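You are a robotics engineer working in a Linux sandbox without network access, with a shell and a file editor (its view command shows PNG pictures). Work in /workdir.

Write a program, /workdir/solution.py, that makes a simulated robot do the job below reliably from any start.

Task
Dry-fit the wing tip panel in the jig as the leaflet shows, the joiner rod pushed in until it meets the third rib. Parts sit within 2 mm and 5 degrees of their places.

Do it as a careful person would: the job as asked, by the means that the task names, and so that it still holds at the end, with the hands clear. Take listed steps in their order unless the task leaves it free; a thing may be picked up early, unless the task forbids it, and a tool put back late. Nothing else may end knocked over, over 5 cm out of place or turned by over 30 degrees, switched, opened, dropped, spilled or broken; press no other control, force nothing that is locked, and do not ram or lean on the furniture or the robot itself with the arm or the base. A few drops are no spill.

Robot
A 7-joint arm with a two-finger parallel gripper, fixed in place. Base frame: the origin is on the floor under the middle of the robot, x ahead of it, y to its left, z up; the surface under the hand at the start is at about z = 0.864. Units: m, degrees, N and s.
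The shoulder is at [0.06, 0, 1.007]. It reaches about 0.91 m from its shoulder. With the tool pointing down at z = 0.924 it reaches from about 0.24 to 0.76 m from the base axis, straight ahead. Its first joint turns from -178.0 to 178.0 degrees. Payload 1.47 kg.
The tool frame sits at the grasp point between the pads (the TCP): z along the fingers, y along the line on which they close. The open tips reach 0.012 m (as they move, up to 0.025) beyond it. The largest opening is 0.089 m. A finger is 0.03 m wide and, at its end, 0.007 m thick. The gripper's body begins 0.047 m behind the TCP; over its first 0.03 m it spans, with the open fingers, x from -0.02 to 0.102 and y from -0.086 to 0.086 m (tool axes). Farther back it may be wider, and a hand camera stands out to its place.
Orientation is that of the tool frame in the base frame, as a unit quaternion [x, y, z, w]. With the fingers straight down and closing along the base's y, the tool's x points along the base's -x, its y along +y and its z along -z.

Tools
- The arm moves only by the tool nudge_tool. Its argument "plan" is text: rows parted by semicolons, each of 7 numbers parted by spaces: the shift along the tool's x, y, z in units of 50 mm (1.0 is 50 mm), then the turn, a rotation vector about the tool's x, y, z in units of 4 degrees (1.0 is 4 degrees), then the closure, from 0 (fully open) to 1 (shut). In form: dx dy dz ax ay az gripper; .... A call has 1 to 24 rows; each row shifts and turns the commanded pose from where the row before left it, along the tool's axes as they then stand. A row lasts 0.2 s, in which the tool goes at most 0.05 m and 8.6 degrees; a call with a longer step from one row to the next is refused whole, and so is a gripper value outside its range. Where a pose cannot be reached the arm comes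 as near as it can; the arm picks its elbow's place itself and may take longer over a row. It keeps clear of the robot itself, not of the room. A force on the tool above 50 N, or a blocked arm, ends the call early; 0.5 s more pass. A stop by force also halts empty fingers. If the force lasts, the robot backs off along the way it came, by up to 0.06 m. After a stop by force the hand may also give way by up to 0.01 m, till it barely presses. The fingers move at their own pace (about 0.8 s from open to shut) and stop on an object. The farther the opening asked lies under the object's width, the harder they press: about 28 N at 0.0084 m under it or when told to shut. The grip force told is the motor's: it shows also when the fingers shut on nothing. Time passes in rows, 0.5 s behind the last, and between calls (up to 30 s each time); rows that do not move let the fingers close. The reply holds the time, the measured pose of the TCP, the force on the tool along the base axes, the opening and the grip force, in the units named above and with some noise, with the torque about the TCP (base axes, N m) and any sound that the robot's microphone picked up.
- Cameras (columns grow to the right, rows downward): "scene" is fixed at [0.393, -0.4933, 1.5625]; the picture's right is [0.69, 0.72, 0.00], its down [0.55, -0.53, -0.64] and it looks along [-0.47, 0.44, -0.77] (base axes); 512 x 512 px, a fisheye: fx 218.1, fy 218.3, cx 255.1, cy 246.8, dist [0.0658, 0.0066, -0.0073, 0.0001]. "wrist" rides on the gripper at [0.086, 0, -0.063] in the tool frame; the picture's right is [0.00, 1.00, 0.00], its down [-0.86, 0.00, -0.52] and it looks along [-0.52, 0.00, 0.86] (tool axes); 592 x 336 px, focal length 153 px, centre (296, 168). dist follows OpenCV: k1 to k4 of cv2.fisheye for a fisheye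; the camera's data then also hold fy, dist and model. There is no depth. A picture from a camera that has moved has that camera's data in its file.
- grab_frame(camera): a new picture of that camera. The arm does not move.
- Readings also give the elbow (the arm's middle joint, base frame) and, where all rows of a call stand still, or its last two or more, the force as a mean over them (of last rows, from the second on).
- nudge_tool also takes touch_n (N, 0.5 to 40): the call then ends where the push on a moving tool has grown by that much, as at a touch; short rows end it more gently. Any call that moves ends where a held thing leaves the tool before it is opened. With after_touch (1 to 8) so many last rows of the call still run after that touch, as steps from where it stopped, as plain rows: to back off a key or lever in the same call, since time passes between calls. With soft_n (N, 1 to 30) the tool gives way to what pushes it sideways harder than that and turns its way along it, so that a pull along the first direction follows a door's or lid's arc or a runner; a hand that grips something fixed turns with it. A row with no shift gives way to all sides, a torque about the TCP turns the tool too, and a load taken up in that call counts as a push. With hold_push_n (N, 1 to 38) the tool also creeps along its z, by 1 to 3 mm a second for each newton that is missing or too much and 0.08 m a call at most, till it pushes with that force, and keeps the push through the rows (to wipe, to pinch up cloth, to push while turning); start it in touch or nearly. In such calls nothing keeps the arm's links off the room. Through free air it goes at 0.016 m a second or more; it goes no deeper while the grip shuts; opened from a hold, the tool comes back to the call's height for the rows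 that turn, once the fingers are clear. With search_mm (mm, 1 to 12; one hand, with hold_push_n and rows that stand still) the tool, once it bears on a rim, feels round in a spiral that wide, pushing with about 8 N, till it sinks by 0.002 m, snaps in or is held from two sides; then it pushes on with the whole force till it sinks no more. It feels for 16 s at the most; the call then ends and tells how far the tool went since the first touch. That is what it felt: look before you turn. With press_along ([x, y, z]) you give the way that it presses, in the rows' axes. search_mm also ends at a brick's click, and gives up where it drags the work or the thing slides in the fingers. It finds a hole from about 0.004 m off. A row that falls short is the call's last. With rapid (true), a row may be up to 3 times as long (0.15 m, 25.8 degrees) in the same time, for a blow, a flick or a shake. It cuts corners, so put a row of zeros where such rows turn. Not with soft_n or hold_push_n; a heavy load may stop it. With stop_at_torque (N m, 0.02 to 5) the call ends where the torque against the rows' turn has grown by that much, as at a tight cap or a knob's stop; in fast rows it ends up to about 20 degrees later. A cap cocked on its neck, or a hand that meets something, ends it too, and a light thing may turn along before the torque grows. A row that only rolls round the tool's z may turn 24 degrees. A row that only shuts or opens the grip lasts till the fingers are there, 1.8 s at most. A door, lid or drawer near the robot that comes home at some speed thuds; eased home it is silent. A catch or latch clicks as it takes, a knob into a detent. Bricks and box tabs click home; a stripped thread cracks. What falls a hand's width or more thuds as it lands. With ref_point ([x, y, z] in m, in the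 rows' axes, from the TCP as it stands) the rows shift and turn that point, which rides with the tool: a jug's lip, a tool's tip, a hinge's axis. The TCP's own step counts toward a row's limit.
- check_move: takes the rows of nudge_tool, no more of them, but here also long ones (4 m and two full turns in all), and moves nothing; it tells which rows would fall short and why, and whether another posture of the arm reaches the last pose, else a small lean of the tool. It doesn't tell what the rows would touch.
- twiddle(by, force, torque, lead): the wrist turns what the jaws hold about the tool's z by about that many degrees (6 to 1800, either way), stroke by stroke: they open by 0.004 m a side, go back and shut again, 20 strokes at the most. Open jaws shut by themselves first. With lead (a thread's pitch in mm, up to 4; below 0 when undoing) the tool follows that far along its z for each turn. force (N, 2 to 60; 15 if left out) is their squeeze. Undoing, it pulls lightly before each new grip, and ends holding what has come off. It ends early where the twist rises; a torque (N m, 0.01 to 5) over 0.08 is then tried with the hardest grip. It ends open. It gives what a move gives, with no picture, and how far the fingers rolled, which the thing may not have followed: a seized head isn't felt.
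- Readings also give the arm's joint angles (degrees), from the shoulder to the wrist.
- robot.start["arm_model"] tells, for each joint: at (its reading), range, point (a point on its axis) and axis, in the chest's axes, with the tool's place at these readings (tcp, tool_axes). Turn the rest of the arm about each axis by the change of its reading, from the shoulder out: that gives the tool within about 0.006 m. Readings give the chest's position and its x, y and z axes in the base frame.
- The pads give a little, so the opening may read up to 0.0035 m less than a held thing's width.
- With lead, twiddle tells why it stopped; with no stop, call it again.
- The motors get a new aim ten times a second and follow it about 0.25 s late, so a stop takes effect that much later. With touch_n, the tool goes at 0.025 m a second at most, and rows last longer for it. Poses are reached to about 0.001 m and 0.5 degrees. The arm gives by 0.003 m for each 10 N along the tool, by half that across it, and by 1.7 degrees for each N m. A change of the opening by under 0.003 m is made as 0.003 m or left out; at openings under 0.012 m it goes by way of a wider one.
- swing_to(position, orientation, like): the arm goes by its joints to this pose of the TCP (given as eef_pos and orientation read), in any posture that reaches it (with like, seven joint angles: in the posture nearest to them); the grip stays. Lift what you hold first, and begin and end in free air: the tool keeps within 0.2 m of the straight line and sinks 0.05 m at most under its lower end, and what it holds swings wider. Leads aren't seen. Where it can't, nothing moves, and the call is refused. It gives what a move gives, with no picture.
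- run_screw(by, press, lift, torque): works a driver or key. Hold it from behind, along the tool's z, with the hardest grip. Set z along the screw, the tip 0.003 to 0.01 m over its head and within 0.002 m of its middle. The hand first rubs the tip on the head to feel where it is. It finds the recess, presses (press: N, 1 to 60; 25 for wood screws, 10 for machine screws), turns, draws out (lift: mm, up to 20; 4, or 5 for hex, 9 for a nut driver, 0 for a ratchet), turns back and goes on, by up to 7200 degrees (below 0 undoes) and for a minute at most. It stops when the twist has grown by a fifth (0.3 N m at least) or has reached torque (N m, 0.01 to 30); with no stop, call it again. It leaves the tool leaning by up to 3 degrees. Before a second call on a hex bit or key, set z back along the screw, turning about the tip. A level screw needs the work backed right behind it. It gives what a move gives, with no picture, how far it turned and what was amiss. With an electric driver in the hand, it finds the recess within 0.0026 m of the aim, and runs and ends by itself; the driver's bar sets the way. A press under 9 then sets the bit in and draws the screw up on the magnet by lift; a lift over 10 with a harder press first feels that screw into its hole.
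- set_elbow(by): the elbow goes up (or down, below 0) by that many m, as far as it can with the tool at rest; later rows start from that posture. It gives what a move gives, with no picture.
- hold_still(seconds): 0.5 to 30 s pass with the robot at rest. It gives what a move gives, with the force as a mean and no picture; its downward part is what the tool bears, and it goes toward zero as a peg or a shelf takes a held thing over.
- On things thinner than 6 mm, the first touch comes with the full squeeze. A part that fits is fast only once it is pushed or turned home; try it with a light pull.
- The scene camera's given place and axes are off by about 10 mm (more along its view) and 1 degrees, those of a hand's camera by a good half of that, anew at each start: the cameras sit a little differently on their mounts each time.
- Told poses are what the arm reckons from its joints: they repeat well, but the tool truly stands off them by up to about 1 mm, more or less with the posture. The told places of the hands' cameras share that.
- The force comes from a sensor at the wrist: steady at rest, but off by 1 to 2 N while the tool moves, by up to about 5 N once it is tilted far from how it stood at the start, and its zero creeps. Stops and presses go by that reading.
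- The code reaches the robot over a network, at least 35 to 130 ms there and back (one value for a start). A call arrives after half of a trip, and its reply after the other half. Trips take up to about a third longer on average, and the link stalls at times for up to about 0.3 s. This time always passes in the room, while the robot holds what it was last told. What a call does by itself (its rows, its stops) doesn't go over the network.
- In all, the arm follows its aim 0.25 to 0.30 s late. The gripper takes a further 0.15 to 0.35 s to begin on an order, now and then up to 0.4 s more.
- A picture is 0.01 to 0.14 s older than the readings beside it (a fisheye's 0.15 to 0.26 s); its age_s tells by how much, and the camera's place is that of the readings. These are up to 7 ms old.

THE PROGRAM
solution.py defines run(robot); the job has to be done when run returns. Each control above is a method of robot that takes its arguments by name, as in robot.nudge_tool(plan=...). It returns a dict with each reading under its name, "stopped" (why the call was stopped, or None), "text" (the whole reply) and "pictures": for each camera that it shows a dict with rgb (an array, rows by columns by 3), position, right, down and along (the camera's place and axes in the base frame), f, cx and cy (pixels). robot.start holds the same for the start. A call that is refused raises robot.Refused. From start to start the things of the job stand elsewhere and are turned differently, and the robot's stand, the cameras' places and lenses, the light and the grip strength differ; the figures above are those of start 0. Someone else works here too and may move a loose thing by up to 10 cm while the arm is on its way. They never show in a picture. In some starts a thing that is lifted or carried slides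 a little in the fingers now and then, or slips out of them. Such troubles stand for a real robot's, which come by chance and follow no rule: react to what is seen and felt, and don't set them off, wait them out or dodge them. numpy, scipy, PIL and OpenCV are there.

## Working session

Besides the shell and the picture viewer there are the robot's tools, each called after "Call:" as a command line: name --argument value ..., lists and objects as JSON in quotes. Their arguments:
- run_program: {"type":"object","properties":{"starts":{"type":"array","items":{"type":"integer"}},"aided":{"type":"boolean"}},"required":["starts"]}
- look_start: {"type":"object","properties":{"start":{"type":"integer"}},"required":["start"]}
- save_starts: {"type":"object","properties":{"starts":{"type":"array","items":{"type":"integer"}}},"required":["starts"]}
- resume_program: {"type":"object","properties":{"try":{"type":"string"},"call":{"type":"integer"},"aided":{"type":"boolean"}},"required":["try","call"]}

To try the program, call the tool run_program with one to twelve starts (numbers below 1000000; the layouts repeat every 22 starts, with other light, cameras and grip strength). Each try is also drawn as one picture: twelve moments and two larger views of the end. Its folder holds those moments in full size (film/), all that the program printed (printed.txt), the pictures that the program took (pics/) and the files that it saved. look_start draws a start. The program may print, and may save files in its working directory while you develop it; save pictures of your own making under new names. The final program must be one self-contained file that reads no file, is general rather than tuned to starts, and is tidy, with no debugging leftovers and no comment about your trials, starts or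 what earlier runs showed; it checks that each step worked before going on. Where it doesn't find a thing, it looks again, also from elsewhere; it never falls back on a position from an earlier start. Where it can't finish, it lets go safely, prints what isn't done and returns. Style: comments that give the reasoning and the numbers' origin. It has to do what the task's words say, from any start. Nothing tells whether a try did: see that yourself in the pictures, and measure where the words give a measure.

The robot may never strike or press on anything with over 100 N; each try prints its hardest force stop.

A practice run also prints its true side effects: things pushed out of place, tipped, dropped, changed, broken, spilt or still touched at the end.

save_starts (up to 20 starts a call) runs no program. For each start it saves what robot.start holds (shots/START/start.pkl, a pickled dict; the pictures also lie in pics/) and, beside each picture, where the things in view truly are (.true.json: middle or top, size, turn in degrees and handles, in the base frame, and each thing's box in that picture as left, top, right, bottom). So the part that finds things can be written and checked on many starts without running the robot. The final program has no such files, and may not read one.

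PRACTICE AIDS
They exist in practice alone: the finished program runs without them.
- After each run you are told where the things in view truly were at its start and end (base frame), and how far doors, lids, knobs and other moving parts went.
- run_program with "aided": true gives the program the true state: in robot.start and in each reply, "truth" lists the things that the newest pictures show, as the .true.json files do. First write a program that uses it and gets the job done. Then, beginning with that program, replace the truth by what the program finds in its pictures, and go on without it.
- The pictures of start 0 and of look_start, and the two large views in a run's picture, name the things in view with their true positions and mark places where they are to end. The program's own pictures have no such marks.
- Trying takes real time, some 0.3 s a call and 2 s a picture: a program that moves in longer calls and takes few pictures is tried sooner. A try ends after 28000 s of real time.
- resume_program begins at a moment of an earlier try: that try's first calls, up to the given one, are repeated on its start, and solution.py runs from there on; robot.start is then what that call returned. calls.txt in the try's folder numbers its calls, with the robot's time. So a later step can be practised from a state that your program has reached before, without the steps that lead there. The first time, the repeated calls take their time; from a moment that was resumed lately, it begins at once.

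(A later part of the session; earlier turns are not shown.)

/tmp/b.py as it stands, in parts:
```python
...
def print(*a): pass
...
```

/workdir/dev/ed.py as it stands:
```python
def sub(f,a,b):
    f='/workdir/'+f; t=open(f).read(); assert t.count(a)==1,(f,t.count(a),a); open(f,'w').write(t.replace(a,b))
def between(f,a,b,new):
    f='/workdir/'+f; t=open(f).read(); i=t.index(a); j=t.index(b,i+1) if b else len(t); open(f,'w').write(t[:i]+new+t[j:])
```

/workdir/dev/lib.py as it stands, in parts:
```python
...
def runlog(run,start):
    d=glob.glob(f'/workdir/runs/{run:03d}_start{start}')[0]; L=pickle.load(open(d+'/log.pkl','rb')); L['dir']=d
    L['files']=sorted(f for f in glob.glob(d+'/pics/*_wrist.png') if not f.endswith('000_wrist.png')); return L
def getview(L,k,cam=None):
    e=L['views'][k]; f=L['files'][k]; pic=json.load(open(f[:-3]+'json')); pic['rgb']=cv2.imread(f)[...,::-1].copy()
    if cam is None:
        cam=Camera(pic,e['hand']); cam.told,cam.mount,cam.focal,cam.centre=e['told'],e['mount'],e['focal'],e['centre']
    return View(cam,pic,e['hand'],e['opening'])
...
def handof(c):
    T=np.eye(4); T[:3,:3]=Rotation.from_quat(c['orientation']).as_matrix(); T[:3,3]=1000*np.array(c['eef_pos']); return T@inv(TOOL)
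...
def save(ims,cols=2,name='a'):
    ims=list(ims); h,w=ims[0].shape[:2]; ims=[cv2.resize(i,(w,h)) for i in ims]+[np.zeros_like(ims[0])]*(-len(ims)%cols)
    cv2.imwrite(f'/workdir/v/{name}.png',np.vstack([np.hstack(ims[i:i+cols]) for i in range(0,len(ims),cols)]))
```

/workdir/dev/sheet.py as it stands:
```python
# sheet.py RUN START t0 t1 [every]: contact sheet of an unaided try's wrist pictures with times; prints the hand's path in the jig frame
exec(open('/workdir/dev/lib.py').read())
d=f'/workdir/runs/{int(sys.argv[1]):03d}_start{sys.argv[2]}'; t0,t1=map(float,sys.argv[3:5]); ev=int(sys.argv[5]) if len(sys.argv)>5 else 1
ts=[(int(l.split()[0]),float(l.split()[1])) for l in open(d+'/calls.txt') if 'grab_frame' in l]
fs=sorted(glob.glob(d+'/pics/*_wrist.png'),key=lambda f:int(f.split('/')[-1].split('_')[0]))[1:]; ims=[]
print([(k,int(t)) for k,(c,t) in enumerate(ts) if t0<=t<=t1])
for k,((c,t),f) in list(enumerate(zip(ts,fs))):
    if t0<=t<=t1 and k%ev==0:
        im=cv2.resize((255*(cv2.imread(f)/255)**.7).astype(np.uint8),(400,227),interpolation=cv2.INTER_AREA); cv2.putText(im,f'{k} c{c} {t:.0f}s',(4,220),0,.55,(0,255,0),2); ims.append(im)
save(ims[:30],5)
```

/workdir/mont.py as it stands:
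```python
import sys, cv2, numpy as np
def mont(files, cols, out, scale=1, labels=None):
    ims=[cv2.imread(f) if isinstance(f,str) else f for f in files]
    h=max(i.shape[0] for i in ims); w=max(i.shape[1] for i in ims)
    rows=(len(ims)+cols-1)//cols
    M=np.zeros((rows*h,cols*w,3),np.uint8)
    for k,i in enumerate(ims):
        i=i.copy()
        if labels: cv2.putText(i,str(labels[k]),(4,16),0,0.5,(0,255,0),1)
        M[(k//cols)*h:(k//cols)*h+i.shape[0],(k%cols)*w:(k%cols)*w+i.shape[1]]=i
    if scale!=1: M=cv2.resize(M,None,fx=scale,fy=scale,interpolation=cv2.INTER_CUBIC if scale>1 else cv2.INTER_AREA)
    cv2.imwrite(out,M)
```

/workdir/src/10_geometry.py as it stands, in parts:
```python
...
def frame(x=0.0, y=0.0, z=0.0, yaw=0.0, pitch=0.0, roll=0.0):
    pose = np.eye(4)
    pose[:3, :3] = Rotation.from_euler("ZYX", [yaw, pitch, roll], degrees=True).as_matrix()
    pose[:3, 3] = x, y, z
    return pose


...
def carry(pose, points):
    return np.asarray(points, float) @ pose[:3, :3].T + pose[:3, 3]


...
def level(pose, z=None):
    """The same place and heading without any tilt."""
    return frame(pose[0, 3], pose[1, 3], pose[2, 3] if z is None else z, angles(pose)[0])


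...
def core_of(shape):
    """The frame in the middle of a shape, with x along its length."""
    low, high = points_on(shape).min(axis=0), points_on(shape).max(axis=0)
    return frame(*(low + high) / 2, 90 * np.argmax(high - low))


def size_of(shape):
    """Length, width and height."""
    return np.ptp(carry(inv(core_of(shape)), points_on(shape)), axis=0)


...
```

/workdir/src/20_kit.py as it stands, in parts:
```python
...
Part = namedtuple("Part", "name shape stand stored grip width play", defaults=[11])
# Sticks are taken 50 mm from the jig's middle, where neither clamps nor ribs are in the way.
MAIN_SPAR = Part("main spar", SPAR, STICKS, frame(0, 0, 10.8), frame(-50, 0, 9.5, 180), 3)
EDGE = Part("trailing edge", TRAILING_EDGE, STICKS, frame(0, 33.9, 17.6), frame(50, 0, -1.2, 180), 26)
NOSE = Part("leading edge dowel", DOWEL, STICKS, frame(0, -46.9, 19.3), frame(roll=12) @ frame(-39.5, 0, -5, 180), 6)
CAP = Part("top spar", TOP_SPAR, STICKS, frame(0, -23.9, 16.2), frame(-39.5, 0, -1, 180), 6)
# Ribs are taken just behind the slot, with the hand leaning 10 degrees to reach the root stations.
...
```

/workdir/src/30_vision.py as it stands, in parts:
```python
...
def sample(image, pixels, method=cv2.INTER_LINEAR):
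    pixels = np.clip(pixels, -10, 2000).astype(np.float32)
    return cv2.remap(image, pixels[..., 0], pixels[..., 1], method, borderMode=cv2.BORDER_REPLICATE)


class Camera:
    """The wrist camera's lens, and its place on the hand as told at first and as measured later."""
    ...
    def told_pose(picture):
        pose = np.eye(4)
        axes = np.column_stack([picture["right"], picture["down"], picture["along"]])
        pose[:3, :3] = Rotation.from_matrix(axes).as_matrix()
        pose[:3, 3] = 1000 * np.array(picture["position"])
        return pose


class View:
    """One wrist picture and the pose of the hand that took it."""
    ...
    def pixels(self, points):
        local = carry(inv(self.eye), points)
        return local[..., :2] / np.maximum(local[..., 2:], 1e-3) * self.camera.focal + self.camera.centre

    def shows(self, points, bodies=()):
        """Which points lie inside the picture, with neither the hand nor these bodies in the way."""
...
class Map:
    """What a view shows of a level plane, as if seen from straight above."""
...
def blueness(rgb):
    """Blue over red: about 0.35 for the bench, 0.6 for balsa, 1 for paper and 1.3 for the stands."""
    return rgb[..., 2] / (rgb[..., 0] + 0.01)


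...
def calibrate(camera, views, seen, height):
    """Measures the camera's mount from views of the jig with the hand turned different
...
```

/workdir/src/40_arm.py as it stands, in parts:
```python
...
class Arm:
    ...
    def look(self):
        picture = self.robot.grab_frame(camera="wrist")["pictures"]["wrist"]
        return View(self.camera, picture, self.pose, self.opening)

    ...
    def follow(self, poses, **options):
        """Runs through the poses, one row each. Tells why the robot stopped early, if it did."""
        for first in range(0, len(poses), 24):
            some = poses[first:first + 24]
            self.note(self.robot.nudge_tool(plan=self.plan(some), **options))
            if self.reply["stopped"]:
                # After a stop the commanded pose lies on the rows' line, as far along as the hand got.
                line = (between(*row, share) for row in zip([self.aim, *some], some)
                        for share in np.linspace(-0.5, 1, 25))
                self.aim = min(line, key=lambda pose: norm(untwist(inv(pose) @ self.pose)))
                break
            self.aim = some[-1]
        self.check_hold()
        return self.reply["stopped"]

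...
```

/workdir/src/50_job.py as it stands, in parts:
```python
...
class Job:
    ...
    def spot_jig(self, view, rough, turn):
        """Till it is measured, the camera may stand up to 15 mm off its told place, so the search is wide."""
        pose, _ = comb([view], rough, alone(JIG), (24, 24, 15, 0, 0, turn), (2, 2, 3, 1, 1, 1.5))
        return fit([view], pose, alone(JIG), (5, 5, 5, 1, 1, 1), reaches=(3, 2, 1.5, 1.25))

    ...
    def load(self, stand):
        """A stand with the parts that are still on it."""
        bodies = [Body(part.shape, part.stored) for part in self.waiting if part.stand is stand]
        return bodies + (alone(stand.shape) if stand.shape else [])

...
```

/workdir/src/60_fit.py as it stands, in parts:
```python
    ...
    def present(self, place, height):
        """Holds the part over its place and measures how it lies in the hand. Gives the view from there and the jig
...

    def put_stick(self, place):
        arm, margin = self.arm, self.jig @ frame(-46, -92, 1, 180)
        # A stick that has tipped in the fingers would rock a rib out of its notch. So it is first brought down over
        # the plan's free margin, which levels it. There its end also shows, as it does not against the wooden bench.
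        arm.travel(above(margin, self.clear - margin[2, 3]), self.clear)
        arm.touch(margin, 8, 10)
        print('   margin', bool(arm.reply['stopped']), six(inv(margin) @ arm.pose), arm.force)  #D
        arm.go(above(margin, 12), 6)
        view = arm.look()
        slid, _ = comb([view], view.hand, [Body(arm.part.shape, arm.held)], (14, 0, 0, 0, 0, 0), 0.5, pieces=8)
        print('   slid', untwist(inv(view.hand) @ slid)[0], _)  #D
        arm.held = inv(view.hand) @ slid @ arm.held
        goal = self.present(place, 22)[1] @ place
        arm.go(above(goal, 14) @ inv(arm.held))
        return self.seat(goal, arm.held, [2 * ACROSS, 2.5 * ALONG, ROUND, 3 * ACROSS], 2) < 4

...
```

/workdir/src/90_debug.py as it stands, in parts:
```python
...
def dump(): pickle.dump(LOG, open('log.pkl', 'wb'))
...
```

View /workdir/v/a.png

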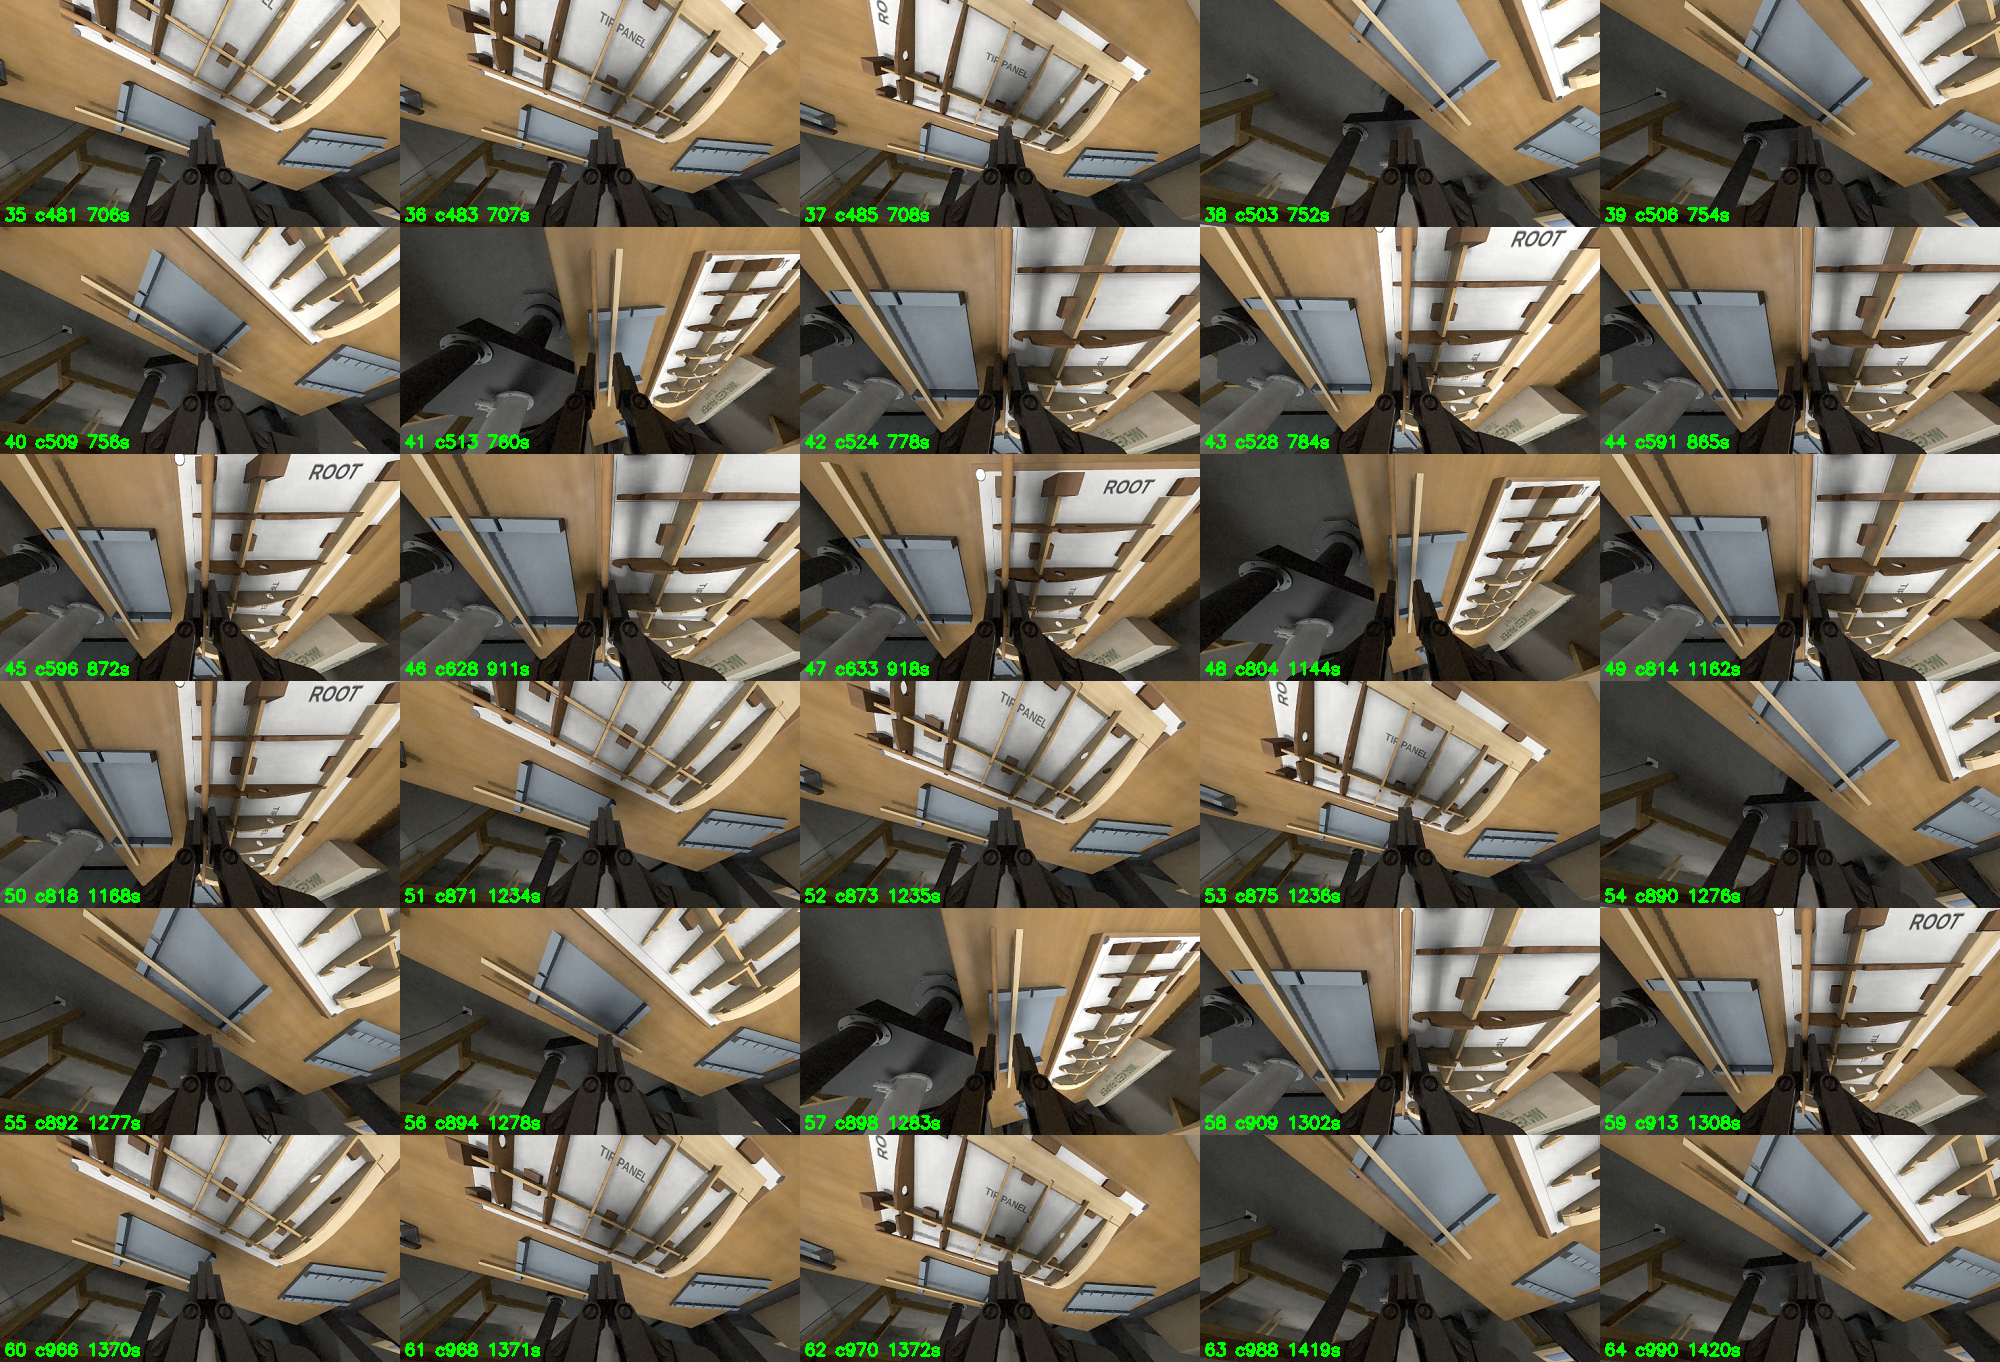

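```bash
cd /workdir; cat > dev/big.py <<'E'
# big.py RUN START k k k: chosen wrist pictures of a try
exec(open('/workdir/dev/lib.py').read())
d=f'/workdir/runs/{int(sys.argv[1]):03d}_start{sys.argv[2]}'
fs=sorted(glob.glob(d+'/pics/*_wrist.png'),key=lambda f:int(f.split('/')[-1].split('_')[0]))[1:]; ims=[]
ts=[(int(l.split()[0]),float(l.split()[1])) for l in open(d+'/calls.txt') if 'grab_frame' in l]
for k in map(int,sys.argv[3:]):
    im=(255*(cv2.imread(fs[k])/255)**.7).astype(np.uint8); cv2.putText(im,f'{k} {ts[k]}',(4,330),0,.6,(0,255,0),2); ims.append(im)
save(ims,3)
E
python3 dev/big.py 54 201 32 33 34 35 41 42 43 58 59; sed -n 425,482p runs/054_start201/calls.txt | tr '\n' ';' | sed 's/nudge_tool/n/g'
```

```text
425 636.1 s n;426 636.9 s n;427 640.6 s n;428 640.7 s grab_frame;429 641.6 s n;430 643.2 s n;431 644.0 s n;432 645.5 s n;433 646.9 s n;434 647.9 s n;435 649.0 s n;436 649.8 s n;437 651.2 s n;438 652.6 s n;439 654.4 s n;440 655.6 s n;441 656.4 s n;442 657.9 s n;443 659.4 s n;444 660.4 s n;445 661.3 s n;446 662.2 s n;447 663.9 s n;448 664.8 s n;449 666.1 s n;450 667.6 s n;451 668.4 s n;452 669.5 s n;453 670.6 s n;454 672.2 s n;455 673.6 s n;456 675.2 s swing_to;457 676.0 s n;458 677.5 s n;459 679.3 s n;460 680.8 s n;461 681.7 s n;462 683.1 s n;463 684.5 s n;464 685.5 s n;465 686.5 s n;466 687.4 s n;467 688.8 s n;468 690.3 s n;469 691.3 s n;470 692.3 s n;471 693.5 s n;472 694.4 s swing_to;473 695.2 s n;474 697.0 s n;475 698.8 s n;476 701.1 s n;477 702.3 s n;478 703.1 s swing_to;479 704.0 s n;480 706.2 s n;481 706.2 s grab_frame;482 707.1 s n;
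```

View /workdir/v/a.png

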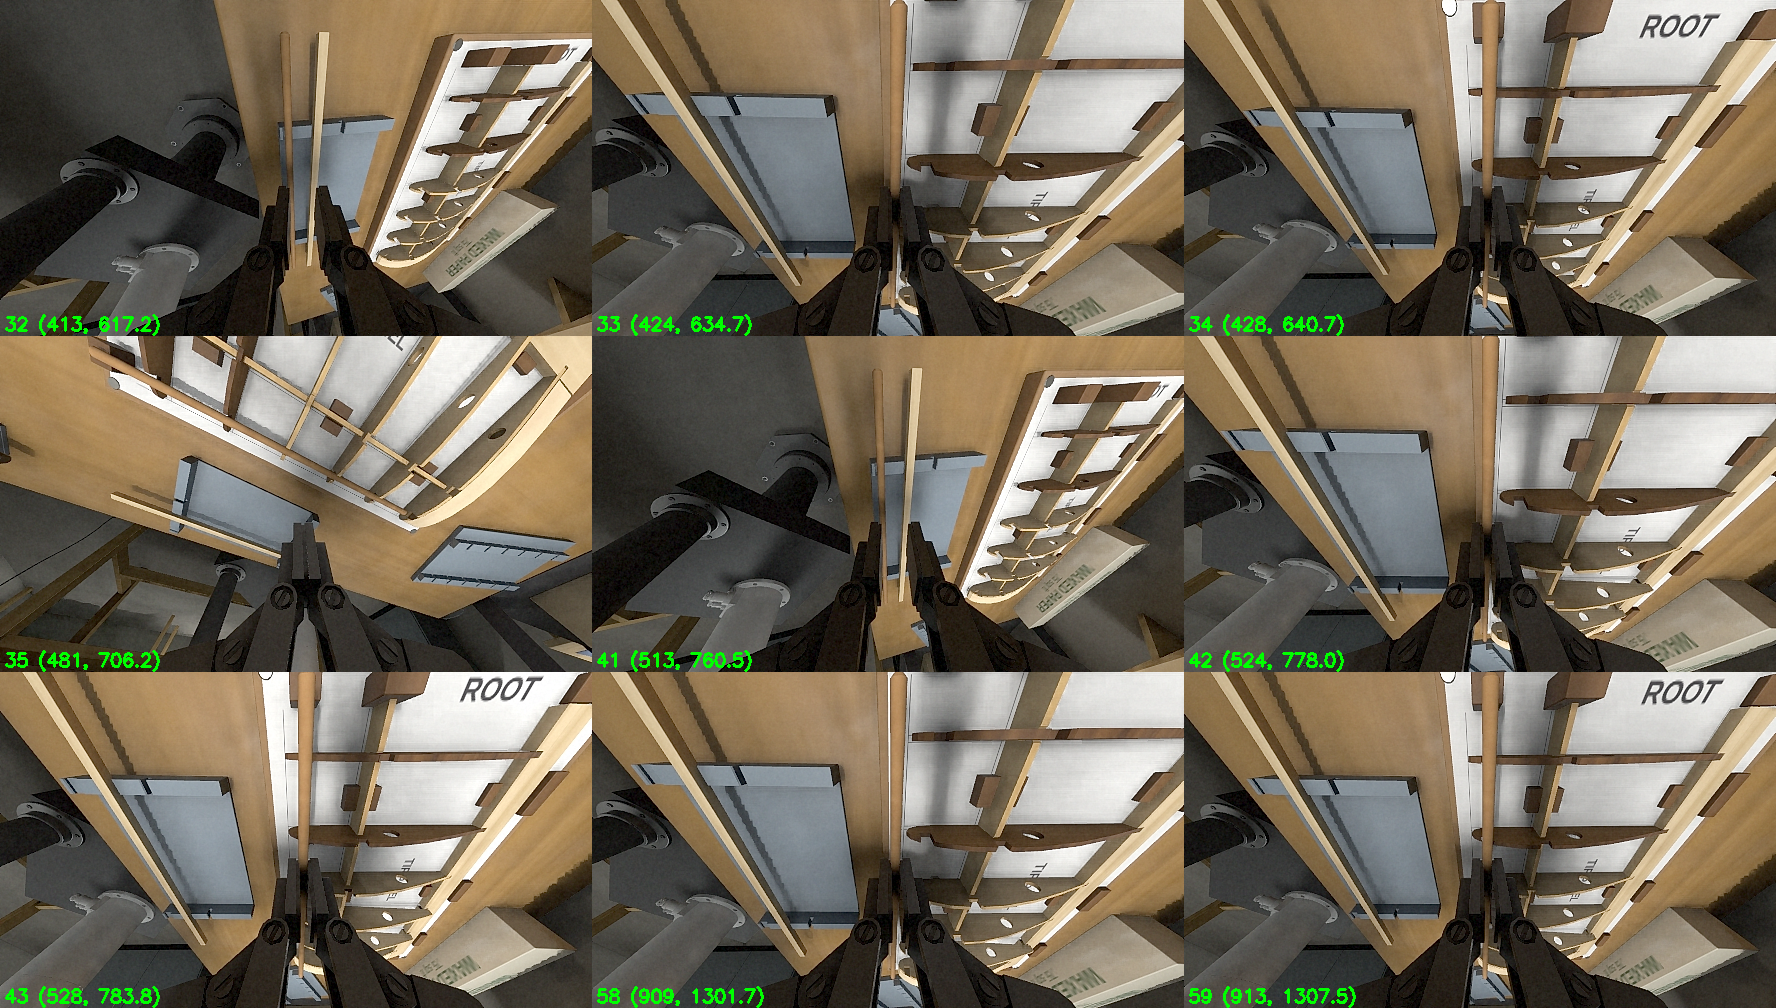

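```bash
cd /workdir; cat > /tmp/t.py <<'E'
exec(open('/workdir/dev/lib.py').read())
import os
seen={}
for d in sorted(glob.glob('/workdir/runs/0[34]*_start*')):
    n=int(d.split('start')[1])
    if n in seen or not os.path.exists(d+'/log.pkl'): continue
    L=pickle.load(open(d+'/log.pkl','rb'))
    if len(L['views'])<10: continue
    e=L['views'][-1]; xs=np.arange(60,140,.25); p=carry(inv(e['mount']),np.c_[xs,0*xs,0*xs+8]); row=p[:,1]/p[:,2]*e['focal']+e['centre'][1]
    seen[n]=(xs[row>4].max()-97,e['focal'],e['mount'][:3,3])
v=np.array([s[0] for s in seen.values()]); print(len(v),np.sort(v)); print(sorted({round(s[1]) for s in seen.values()})); print(np.std([s[2] for s in seen.values()],axis=0))
E
python3 /tmp/t.py; for s in 200 202 203 204 205 206 207 208 209 210; do python3 - $s <<'E'
import sys,glob,json,numpy as np
d=f'/workdir/runs/054_start{sys.argv[1]}'; fs=sorted(glob.glob(d+'/pics/*_wrist.json'),key=lambda f:int(f.split('/')[-1].split('_')[0]))[1:]
print(sys.argv[1],len(fs),[k for k,f in enumerate(fs) if abs(json.load(open(f))['position'][2]-.9813)<.004])
E
done
```

```text
64 [-2.    1.5   2.5   2.75  3.25  3.75  4.    4.5   4.5   5.    5.75  6.    6.5   7.25  7.25  7.5   8.    8.    8.    8.25  8.25  8.5   8.5   8.5   8.5   9.    9.25 10.25
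 10.25 10.5  10.75 11.   11.   11.   11.5  11.75 11.75 12.   12.   12.75 12.75 12.75 13.25 13.75 13.75 14.   14.25 14.25 14.75 14.75 15.25 16.   16.5  17.75 17.75 17.75
 18.75 19.75 20.   20.25 20.5  22.25 22.25 27.  ]
[153]
[4.77 3.19 5.72]
200 44 [10, 35, 38]
202 40 [10, 33, 36]
203 44 [10, 35, 38]
204 54 [10, 35, 48]
205 44 [10, 35, 38]
206 52 [11, 43, 46]
207 65 [10, 56, 59]
208 43 [10, 34, 37]
209 43 [10, 34, 37]
210 42 [10, 35, 38]
```

Call:
save_starts --starts '[200,201,202,203,204,205,206,207,208,209,210]'

```text
shots/200: start.pkl, pics/000_scene.true.json, pics/000_wrist.true.json
shots/201: start.pkl, pics/000_scene.true.json, pics/000_wrist.true.json
shots/202: start.pkl, pics/000_scene.true.json, pics/000_wrist.true.json
shots/203: start.pkl, pics/000_scene.true.json, pics/000_wrist.true.json
shots/204: start.pkl, pics/000_scene.true.json, pics/000_wrist.true.json
shots/205: start.pkl, pics/000_scene.true.json, pics/000_wrist.true.json
shots/206: start.pkl, pics/000_scene.true.json, pics/000_wrist.true.json
shots/207: start.pkl, pics/000_scene.true.json, pics/000_wrist.true.json
shots/208: start.pkl, pics/000_scene.true.json, pics/000_wrist.true.json
shots/209: start.pkl, pics/000_scene.true.json, pics/000_wrist.true.json
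shots/210: start.pkl, pics/000_scene.true.json, pics/000_wrist.true.json
```

```bash
cd /workdir; cat >> dev/lib.py <<'E'
def unaided(run,start):
    """Views of a try without log, with the camera measured as the program does it."""
    import os
    d=f'/workdir/runs/{run:03d}_start{start}'; st=pickle.load(open(f'/workdir/shots/{start}/start.pkl','rb')); cam=Camera(st['pictures']['wrist'],handof(st))
    fs=sorted(glob.glob(d+'/pics/*_wrist.png'),key=lambda f:int(f.split('/')[-1].split('_')[0]))[1:]; V=[]
    for f in fs:
        pic=json.load(open(f[:-3]+'json')); pic['rgb']=cv2.imread(f)[...,::-1].copy(); V.append(View(cam,pic,Camera.told_pose(pic)@inv(cam.told),6))
    if not os.path.exists(d+'/cal.pkl'):
        rough=V[1].hand@frame(0,10,-70); seen=[]
        for v in V[:6]: seen.append(Job.spot_jig(None,v,seen[-1] if seen else rough,3).pose)
        J=level(calibrate(cam,V[:6],seen,880.3)); pickle.dump((cam.mount,J),open(d+'/cal.pkl','wb'))
    cam.mount,J=pickle.load(open(d+'/cal.pkl','rb')); white=np.median(Map(V[0],J[:3,3],60).rgb,axis=(0,1))
    return V,J,white
E
cat > /tmp/t.py <<'E'
exec(open('/workdir/dev/lib.py').read())
out=[]
for s in range(200,211):
    V,J,white=unaided(54,s)
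    for k,v in enumerate(V):
        h=inv(J)@v.hand
        if abs(h[1,3]+92)<2.5 and h[2,3]<16: out.append((s,k,v,white))
L=runlog(52,103)
for k in (1,3,5,7,9,12): out.append((103,k,getview(L,k),pickle.load(open('/workdir/runs/045_start103/state_block.pkl','rb'))['white']))
pickle.dump(out,open('/tmp/margin.pkl','wb'))
for s,k,v,white in out:
    sl=np.arange(-12,12.1,1); P=carry(v.hand,np.c_[97+sl,0*sl-1,0*sl+7.5]); b=blueness(sample(v.image,v.pixels(P)[None])[0]/white)
    print(s,k,' '.join(f'{100*x:3.0f}' if sh else '  .' for x,sh in zip(b,v.shows(P))))
E
python3 /tmp/t.py
```

```text
200 35  40  40  40  38  40  41  40  42  40  40  42  41  42  39  96  98 100  99  99   .   .   .   .   .   .
200 38  65  65  64  65  65  64  65  65  65  64  64  64  64  91  99  99  99  99  99   .   .   .   .   .   .
201 33  41  41  40  42  39  40  40  42  41  40  43   .   .   .   .   .   .   .   .   .   .   .   .   .   .
201 42  40  41  39  41  41  41  40  42  41  41  41   .   .   .   .   .   .   .   .   .   .   .   .   .   .
201 44  40  39  40  38  41  38  40  39  41  38  40   .   .   .   .   .   .   .   .   .   .   .   .   .   .
201 46  39  40  38  39  39  38  39  40  39  38  37   .   .   .   .   .   .   .   .   .   .   .   .   .   .
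201 49  40  41  39  40  40  40  40  42  40  41  42   .   .   .   .   .   .   .   .   .   .   .   .   .   .
201 58  41  41  39  42  42  41  43  40  40  41  44   .   .   .   .   .   .   .   .   .   .   .   .   .   .
201 67  40  40  40  39  39  41  40  40  42  39  40   .   .   .   .   .   .   .   .   .   .   .   .   .   .
201 76  41  41  40  39  40  43  42  40  41  41  42   .   .   .   .   .   .   .   .   .   .   .   .   .   .
201 79  42  41  41  40  42  39  39  39  40  39  40   .   .   .   .   .   .   .   .   .   .   .   .   .   .
201 82  64  64  63  62  64  64  63  65  63  64  64   .   .   .   .   .   .   .   .   .   .   .   .   .   .
201 84  63  63  62  62  63  63  63  64  64  64  64   .   .   .   .   .   .   .   .   .   .   .   .   .   .
201 86  64  65  65  64  65  65  64  65  92  98  99   .   .   .   .   .   .   .   .   .   .   .   .   .   .
201 88  64  64  64  64  65  65  65  64  92  99  98   .   .   .   .   .   .   .   .   .   .   .   .   .   .
201 91  64  63  63  63  64  64  65  65  64  65  65   .   .   .   .   .   .   .   .   .   .   .   .   .   .
202 33  68  68  67  65  66  65  68  74  74  79  84  91  99 100 100 100 100 100 100 100 100 100 100 100 100
202 36  73  73  74  73  74  74  74  76  76  76  77  78  84  99 100 100 100  99  99 100 100 100 100 100 100
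203 35  41  41  41  41  41  42  41  42  42  42  42  43  42  92 100  99 100 100  99  99 100 100 100 100  96
203 38  66  66  66  66  66  66  66  66  66  66  66  67  67  88 100  99  99  99  99 100  99  99 100 100  97
204 35  41  41  42  42  42  42  42  42  43  45  44  99 101 100 101 101 100 101 101 101 101 101 101 101 102
204 48  67  67  67  67  67  67  67  68  67  67  74  99 100 100 101 101 101 101 100 101 101 101 101 101  96
205 35  42  40  41  41  41  42  43  43  43  43  43  44  46  93 100  99  99  99  99  99  99  99  99  99  99
205 38  64  63  64  64  64  64  64  64  64  65  64  65  65  68  96  99  99  99  99 100  99  99  99  99 100
206 43  40  40  41  42  43  42  43  43  43  42  44  66  98  98  98  98  99  99  98  98  98  98   .   .   .
206 46  66  66  66  66  66  66  66  66  66  66  67  76  98  98  98  99  99  98  99  99  99  99   .   .   .
207 56  41  40  40  41  39  41  41  42  41  43  43  41  42  41  91 100  99  99 100 100   .   .   .   .   .
207 59  65  65  65  66  65  65  65  65  66  66  65  66  65  69  98  99  99  99 100  99   .   .   .   .   .
208 34  40  40  40  41  41  41  42  42  41  42  41  39  99 101 101 101 100 101   .   .   .   .   .   .   .
208 37  67  67  67  67  67  67  67  67  67  67  81 100 100 101 100 101 100 101   .   .   .   .   .   .   .
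209 34  50  52  52  53  54  54  55  58  59  62  76  95  98  97  97  97  97  97  97  97  97  97  96  96  95
209 37  70  70  69  70  70  70  70  70  70  71  71  73  92  98  98  98  97  97  97  97  96  96  96  96  96
210 35  37  38  39  38  40  39  40  40  39  39  39  43  79 100 100 100 100 100 100 100 101 101 101 101   .
210 38  64  63  63  63  63  63  63  64  63  63  64  64  66  97  99 100  99  99 100 100  99 100 100 101   .
103 1  39  40  40  40  40  40  40  39  40  39  40  40  41  40  41  41  42  42  41  42  45   .   .   .   .
103 3  40  40  40  41  41  41  41  42  42  42  42  45  68  98  98  98  98  99  98  98  98   .   .   .   .
103 5  67  67  67  67  66  67  66  66  66  66  67  67  67  67  67  67  72  98  98  98  98   .   .   .   .
103 7  66  65  66  66  66  66  67  68  93  98  98  98  98  99  98  98  98  99  98  98  98   .   .   .   .
103 9  41  41  41  41  41  42  43  44  62 100 100 100 100 100  99  99 100  99 100 100 101   .   .   .   .
103 12  66  66  65  66  66  65  65  65  65  65  65  66  66  66  66  67  67  81 101 100 101   .   .   .   .
```

```bash
cd /workdir; cat > /tmp/e.py <<'E'
exec(open('/workdir/dev/ed.py').read())
between('src/60_fit.py','''        view = arm.look()
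        slid, _ = comb''','''        goal = self.present(place, 22)''','''        arm.held = frame(self.stick_slide()) @ arm.held
''')
sub('src/60_fit.py','''    def put_stick(self, place):
''','''    def stick_slide(self):
        """How far the held stick has slid toward the camera, told by where the white plan begins beyond its end."""
        arm, slides = self.arm, np.arange(-14, 14, 0.25)
        view, shape = arm.look(), arm.part.shape
        end = (arm.held @ core_of(shape))[:3, 3] + (size_of(shape)[0] / 2, -1, 2.5)
        points = carry(view.hand, end + np.outer(slides, (1, 0, 0)))
        shown = view.shows(points)
        white = shown & (blueness(sample(view.image, view.pixels(points)[None])[0] / self.white) > 0.87)
        print('   slid', slides[white.argmax()] if white.any() else None, slides[shown].max(initial=0))  #D
        # An end that is outside the picture lies at least as far out as the picture reaches.
        return slides[white.argmax()] if white.any() else slides[shown].max(initial=0)

    def put_stick(self, place):
''')
sub('src/20_kit.py','frame(-39.5, 0, -5, 180)','frame(-42.5, 0, -5, 180)')
sub('src/20_kit.py','frame(-39.5, 0, -1, 180)','frame(-42.5, 0, -1, 180)')
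sub('src/20_kit.py','''# Sticks are taken 50 mm from the jig's middle, where neither clamps nor ribs are in the way.
''','''# Sticks are taken about 50 mm from the jig's middle: neither clamps nor ribs are in the way there, and the camera
# still sees their near end.
''')
E
python3 /tmp/e.py; python3 dev/big.py 54 204 35 36 37 38 39 42 45 46 47; cp v/a.png v/b.png; python3 dev/sheet.py 54 207 0 1500 | cut -c1-900;  python3 dev/sheet.py 54 206 0 1500 | cut -c1-800; python3 dev/sheet.py 54 204 600 1500 | cut -c1-800
```

```text
[(0, 4), (1, 14), (2, 19), (3, 24), (4, 29), (5, 32), (6, 43), (7, 58), (8, 73), (9, 111), (10, 126), (11, 161), (12, 168), (13, 180), (14, 182), (15, 196), (16, 197), (17, 198), (18, 246), (19, 247), (20, 248), (21, 386), (22, 387), (23, 388), (24, 436), (25, 437), (26, 438), (27, 552), (28, 555), (29, 556), (30, 560), (31, 575), (32, 636), (33, 652), (34, 729), (35, 742), (36, 782), (37, 796), (38, 829), (39, 842), (40, 877), (41, 891), (42, 892), (43, 893), (44, 896), (45, 909), (46, 1048), (47, 1055), (48, 1063), (49, 1069), (50, 1075), (51, 1081), (52, 1112), (53, 1116), (54, 1130), (55, 1165), (56, 1183), (57, 1189), (58, 1286), (59, 1307), (60, 1312), (61, 1347), (62, 1350), (63, 1355), (64, 1362)]
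[(0, 5), (1, 16), (2, 21), (3, 26), (4, 31), (5, 34), (6, 44), (7, 57), (8, 71), (9, 136), (10, 185), (11, 200), (12, 234), (13, 240), (14, 250), (15, 252), (16, 266), (17, 313), (18, 325), (19, 360), (20, 373), (21, 408), (22, 420), (23, 455), (24, 467), (25, 515), (26, 528), (27, 567), (28, 574), (29, 583), (30, 591), (31, 595), (32, 612), (33, 614), (34, 620), (35, 625), (36, 629), (37, 630), (38, 631), (39, 680), (40, 685), (41, 698), (42, 728), (43, 745), (44, 751), (45, 839), (46, 858), (47, 864), (48, 899), (49, 901), (50, 906), (51, 915)]
[(32, 601), (33, 613), (34, 647), (35, 666), (36, 672), (37, 788), (38, 805), (39, 807), (40, 809), (41, 830), (42, 832), (43, 834), (44, 877), (45, 879), (46, 880), (47, 885), (48, 905), (49, 911), (50, 1149), (51, 1152), (52, 1157), (53, 1165)]
```

View /workdir/v/b.png

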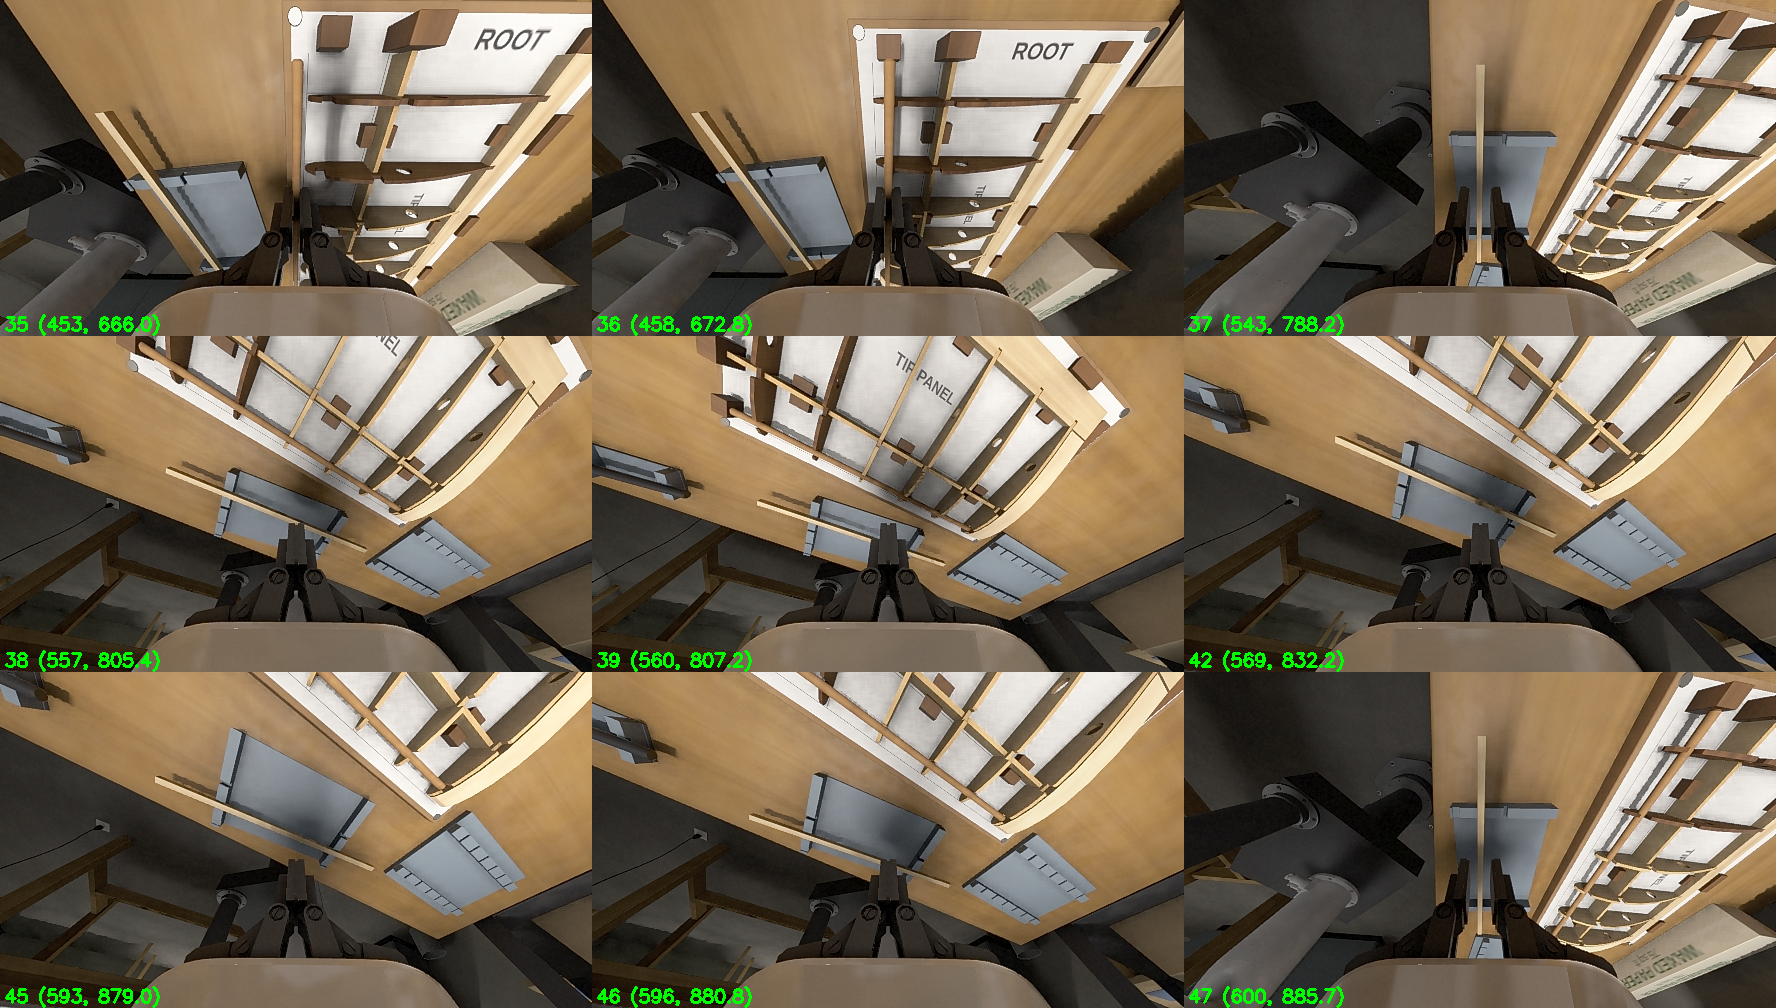

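```bash
cd /workdir; python3 dev/big.py 54 207 14 15 18 21 24 27 40 41 44; cp v/a.png v/b.png; python3 dev/big.py 54 206 8 9 10 33 34 35 36 39 40
```

```text
(no output)
```

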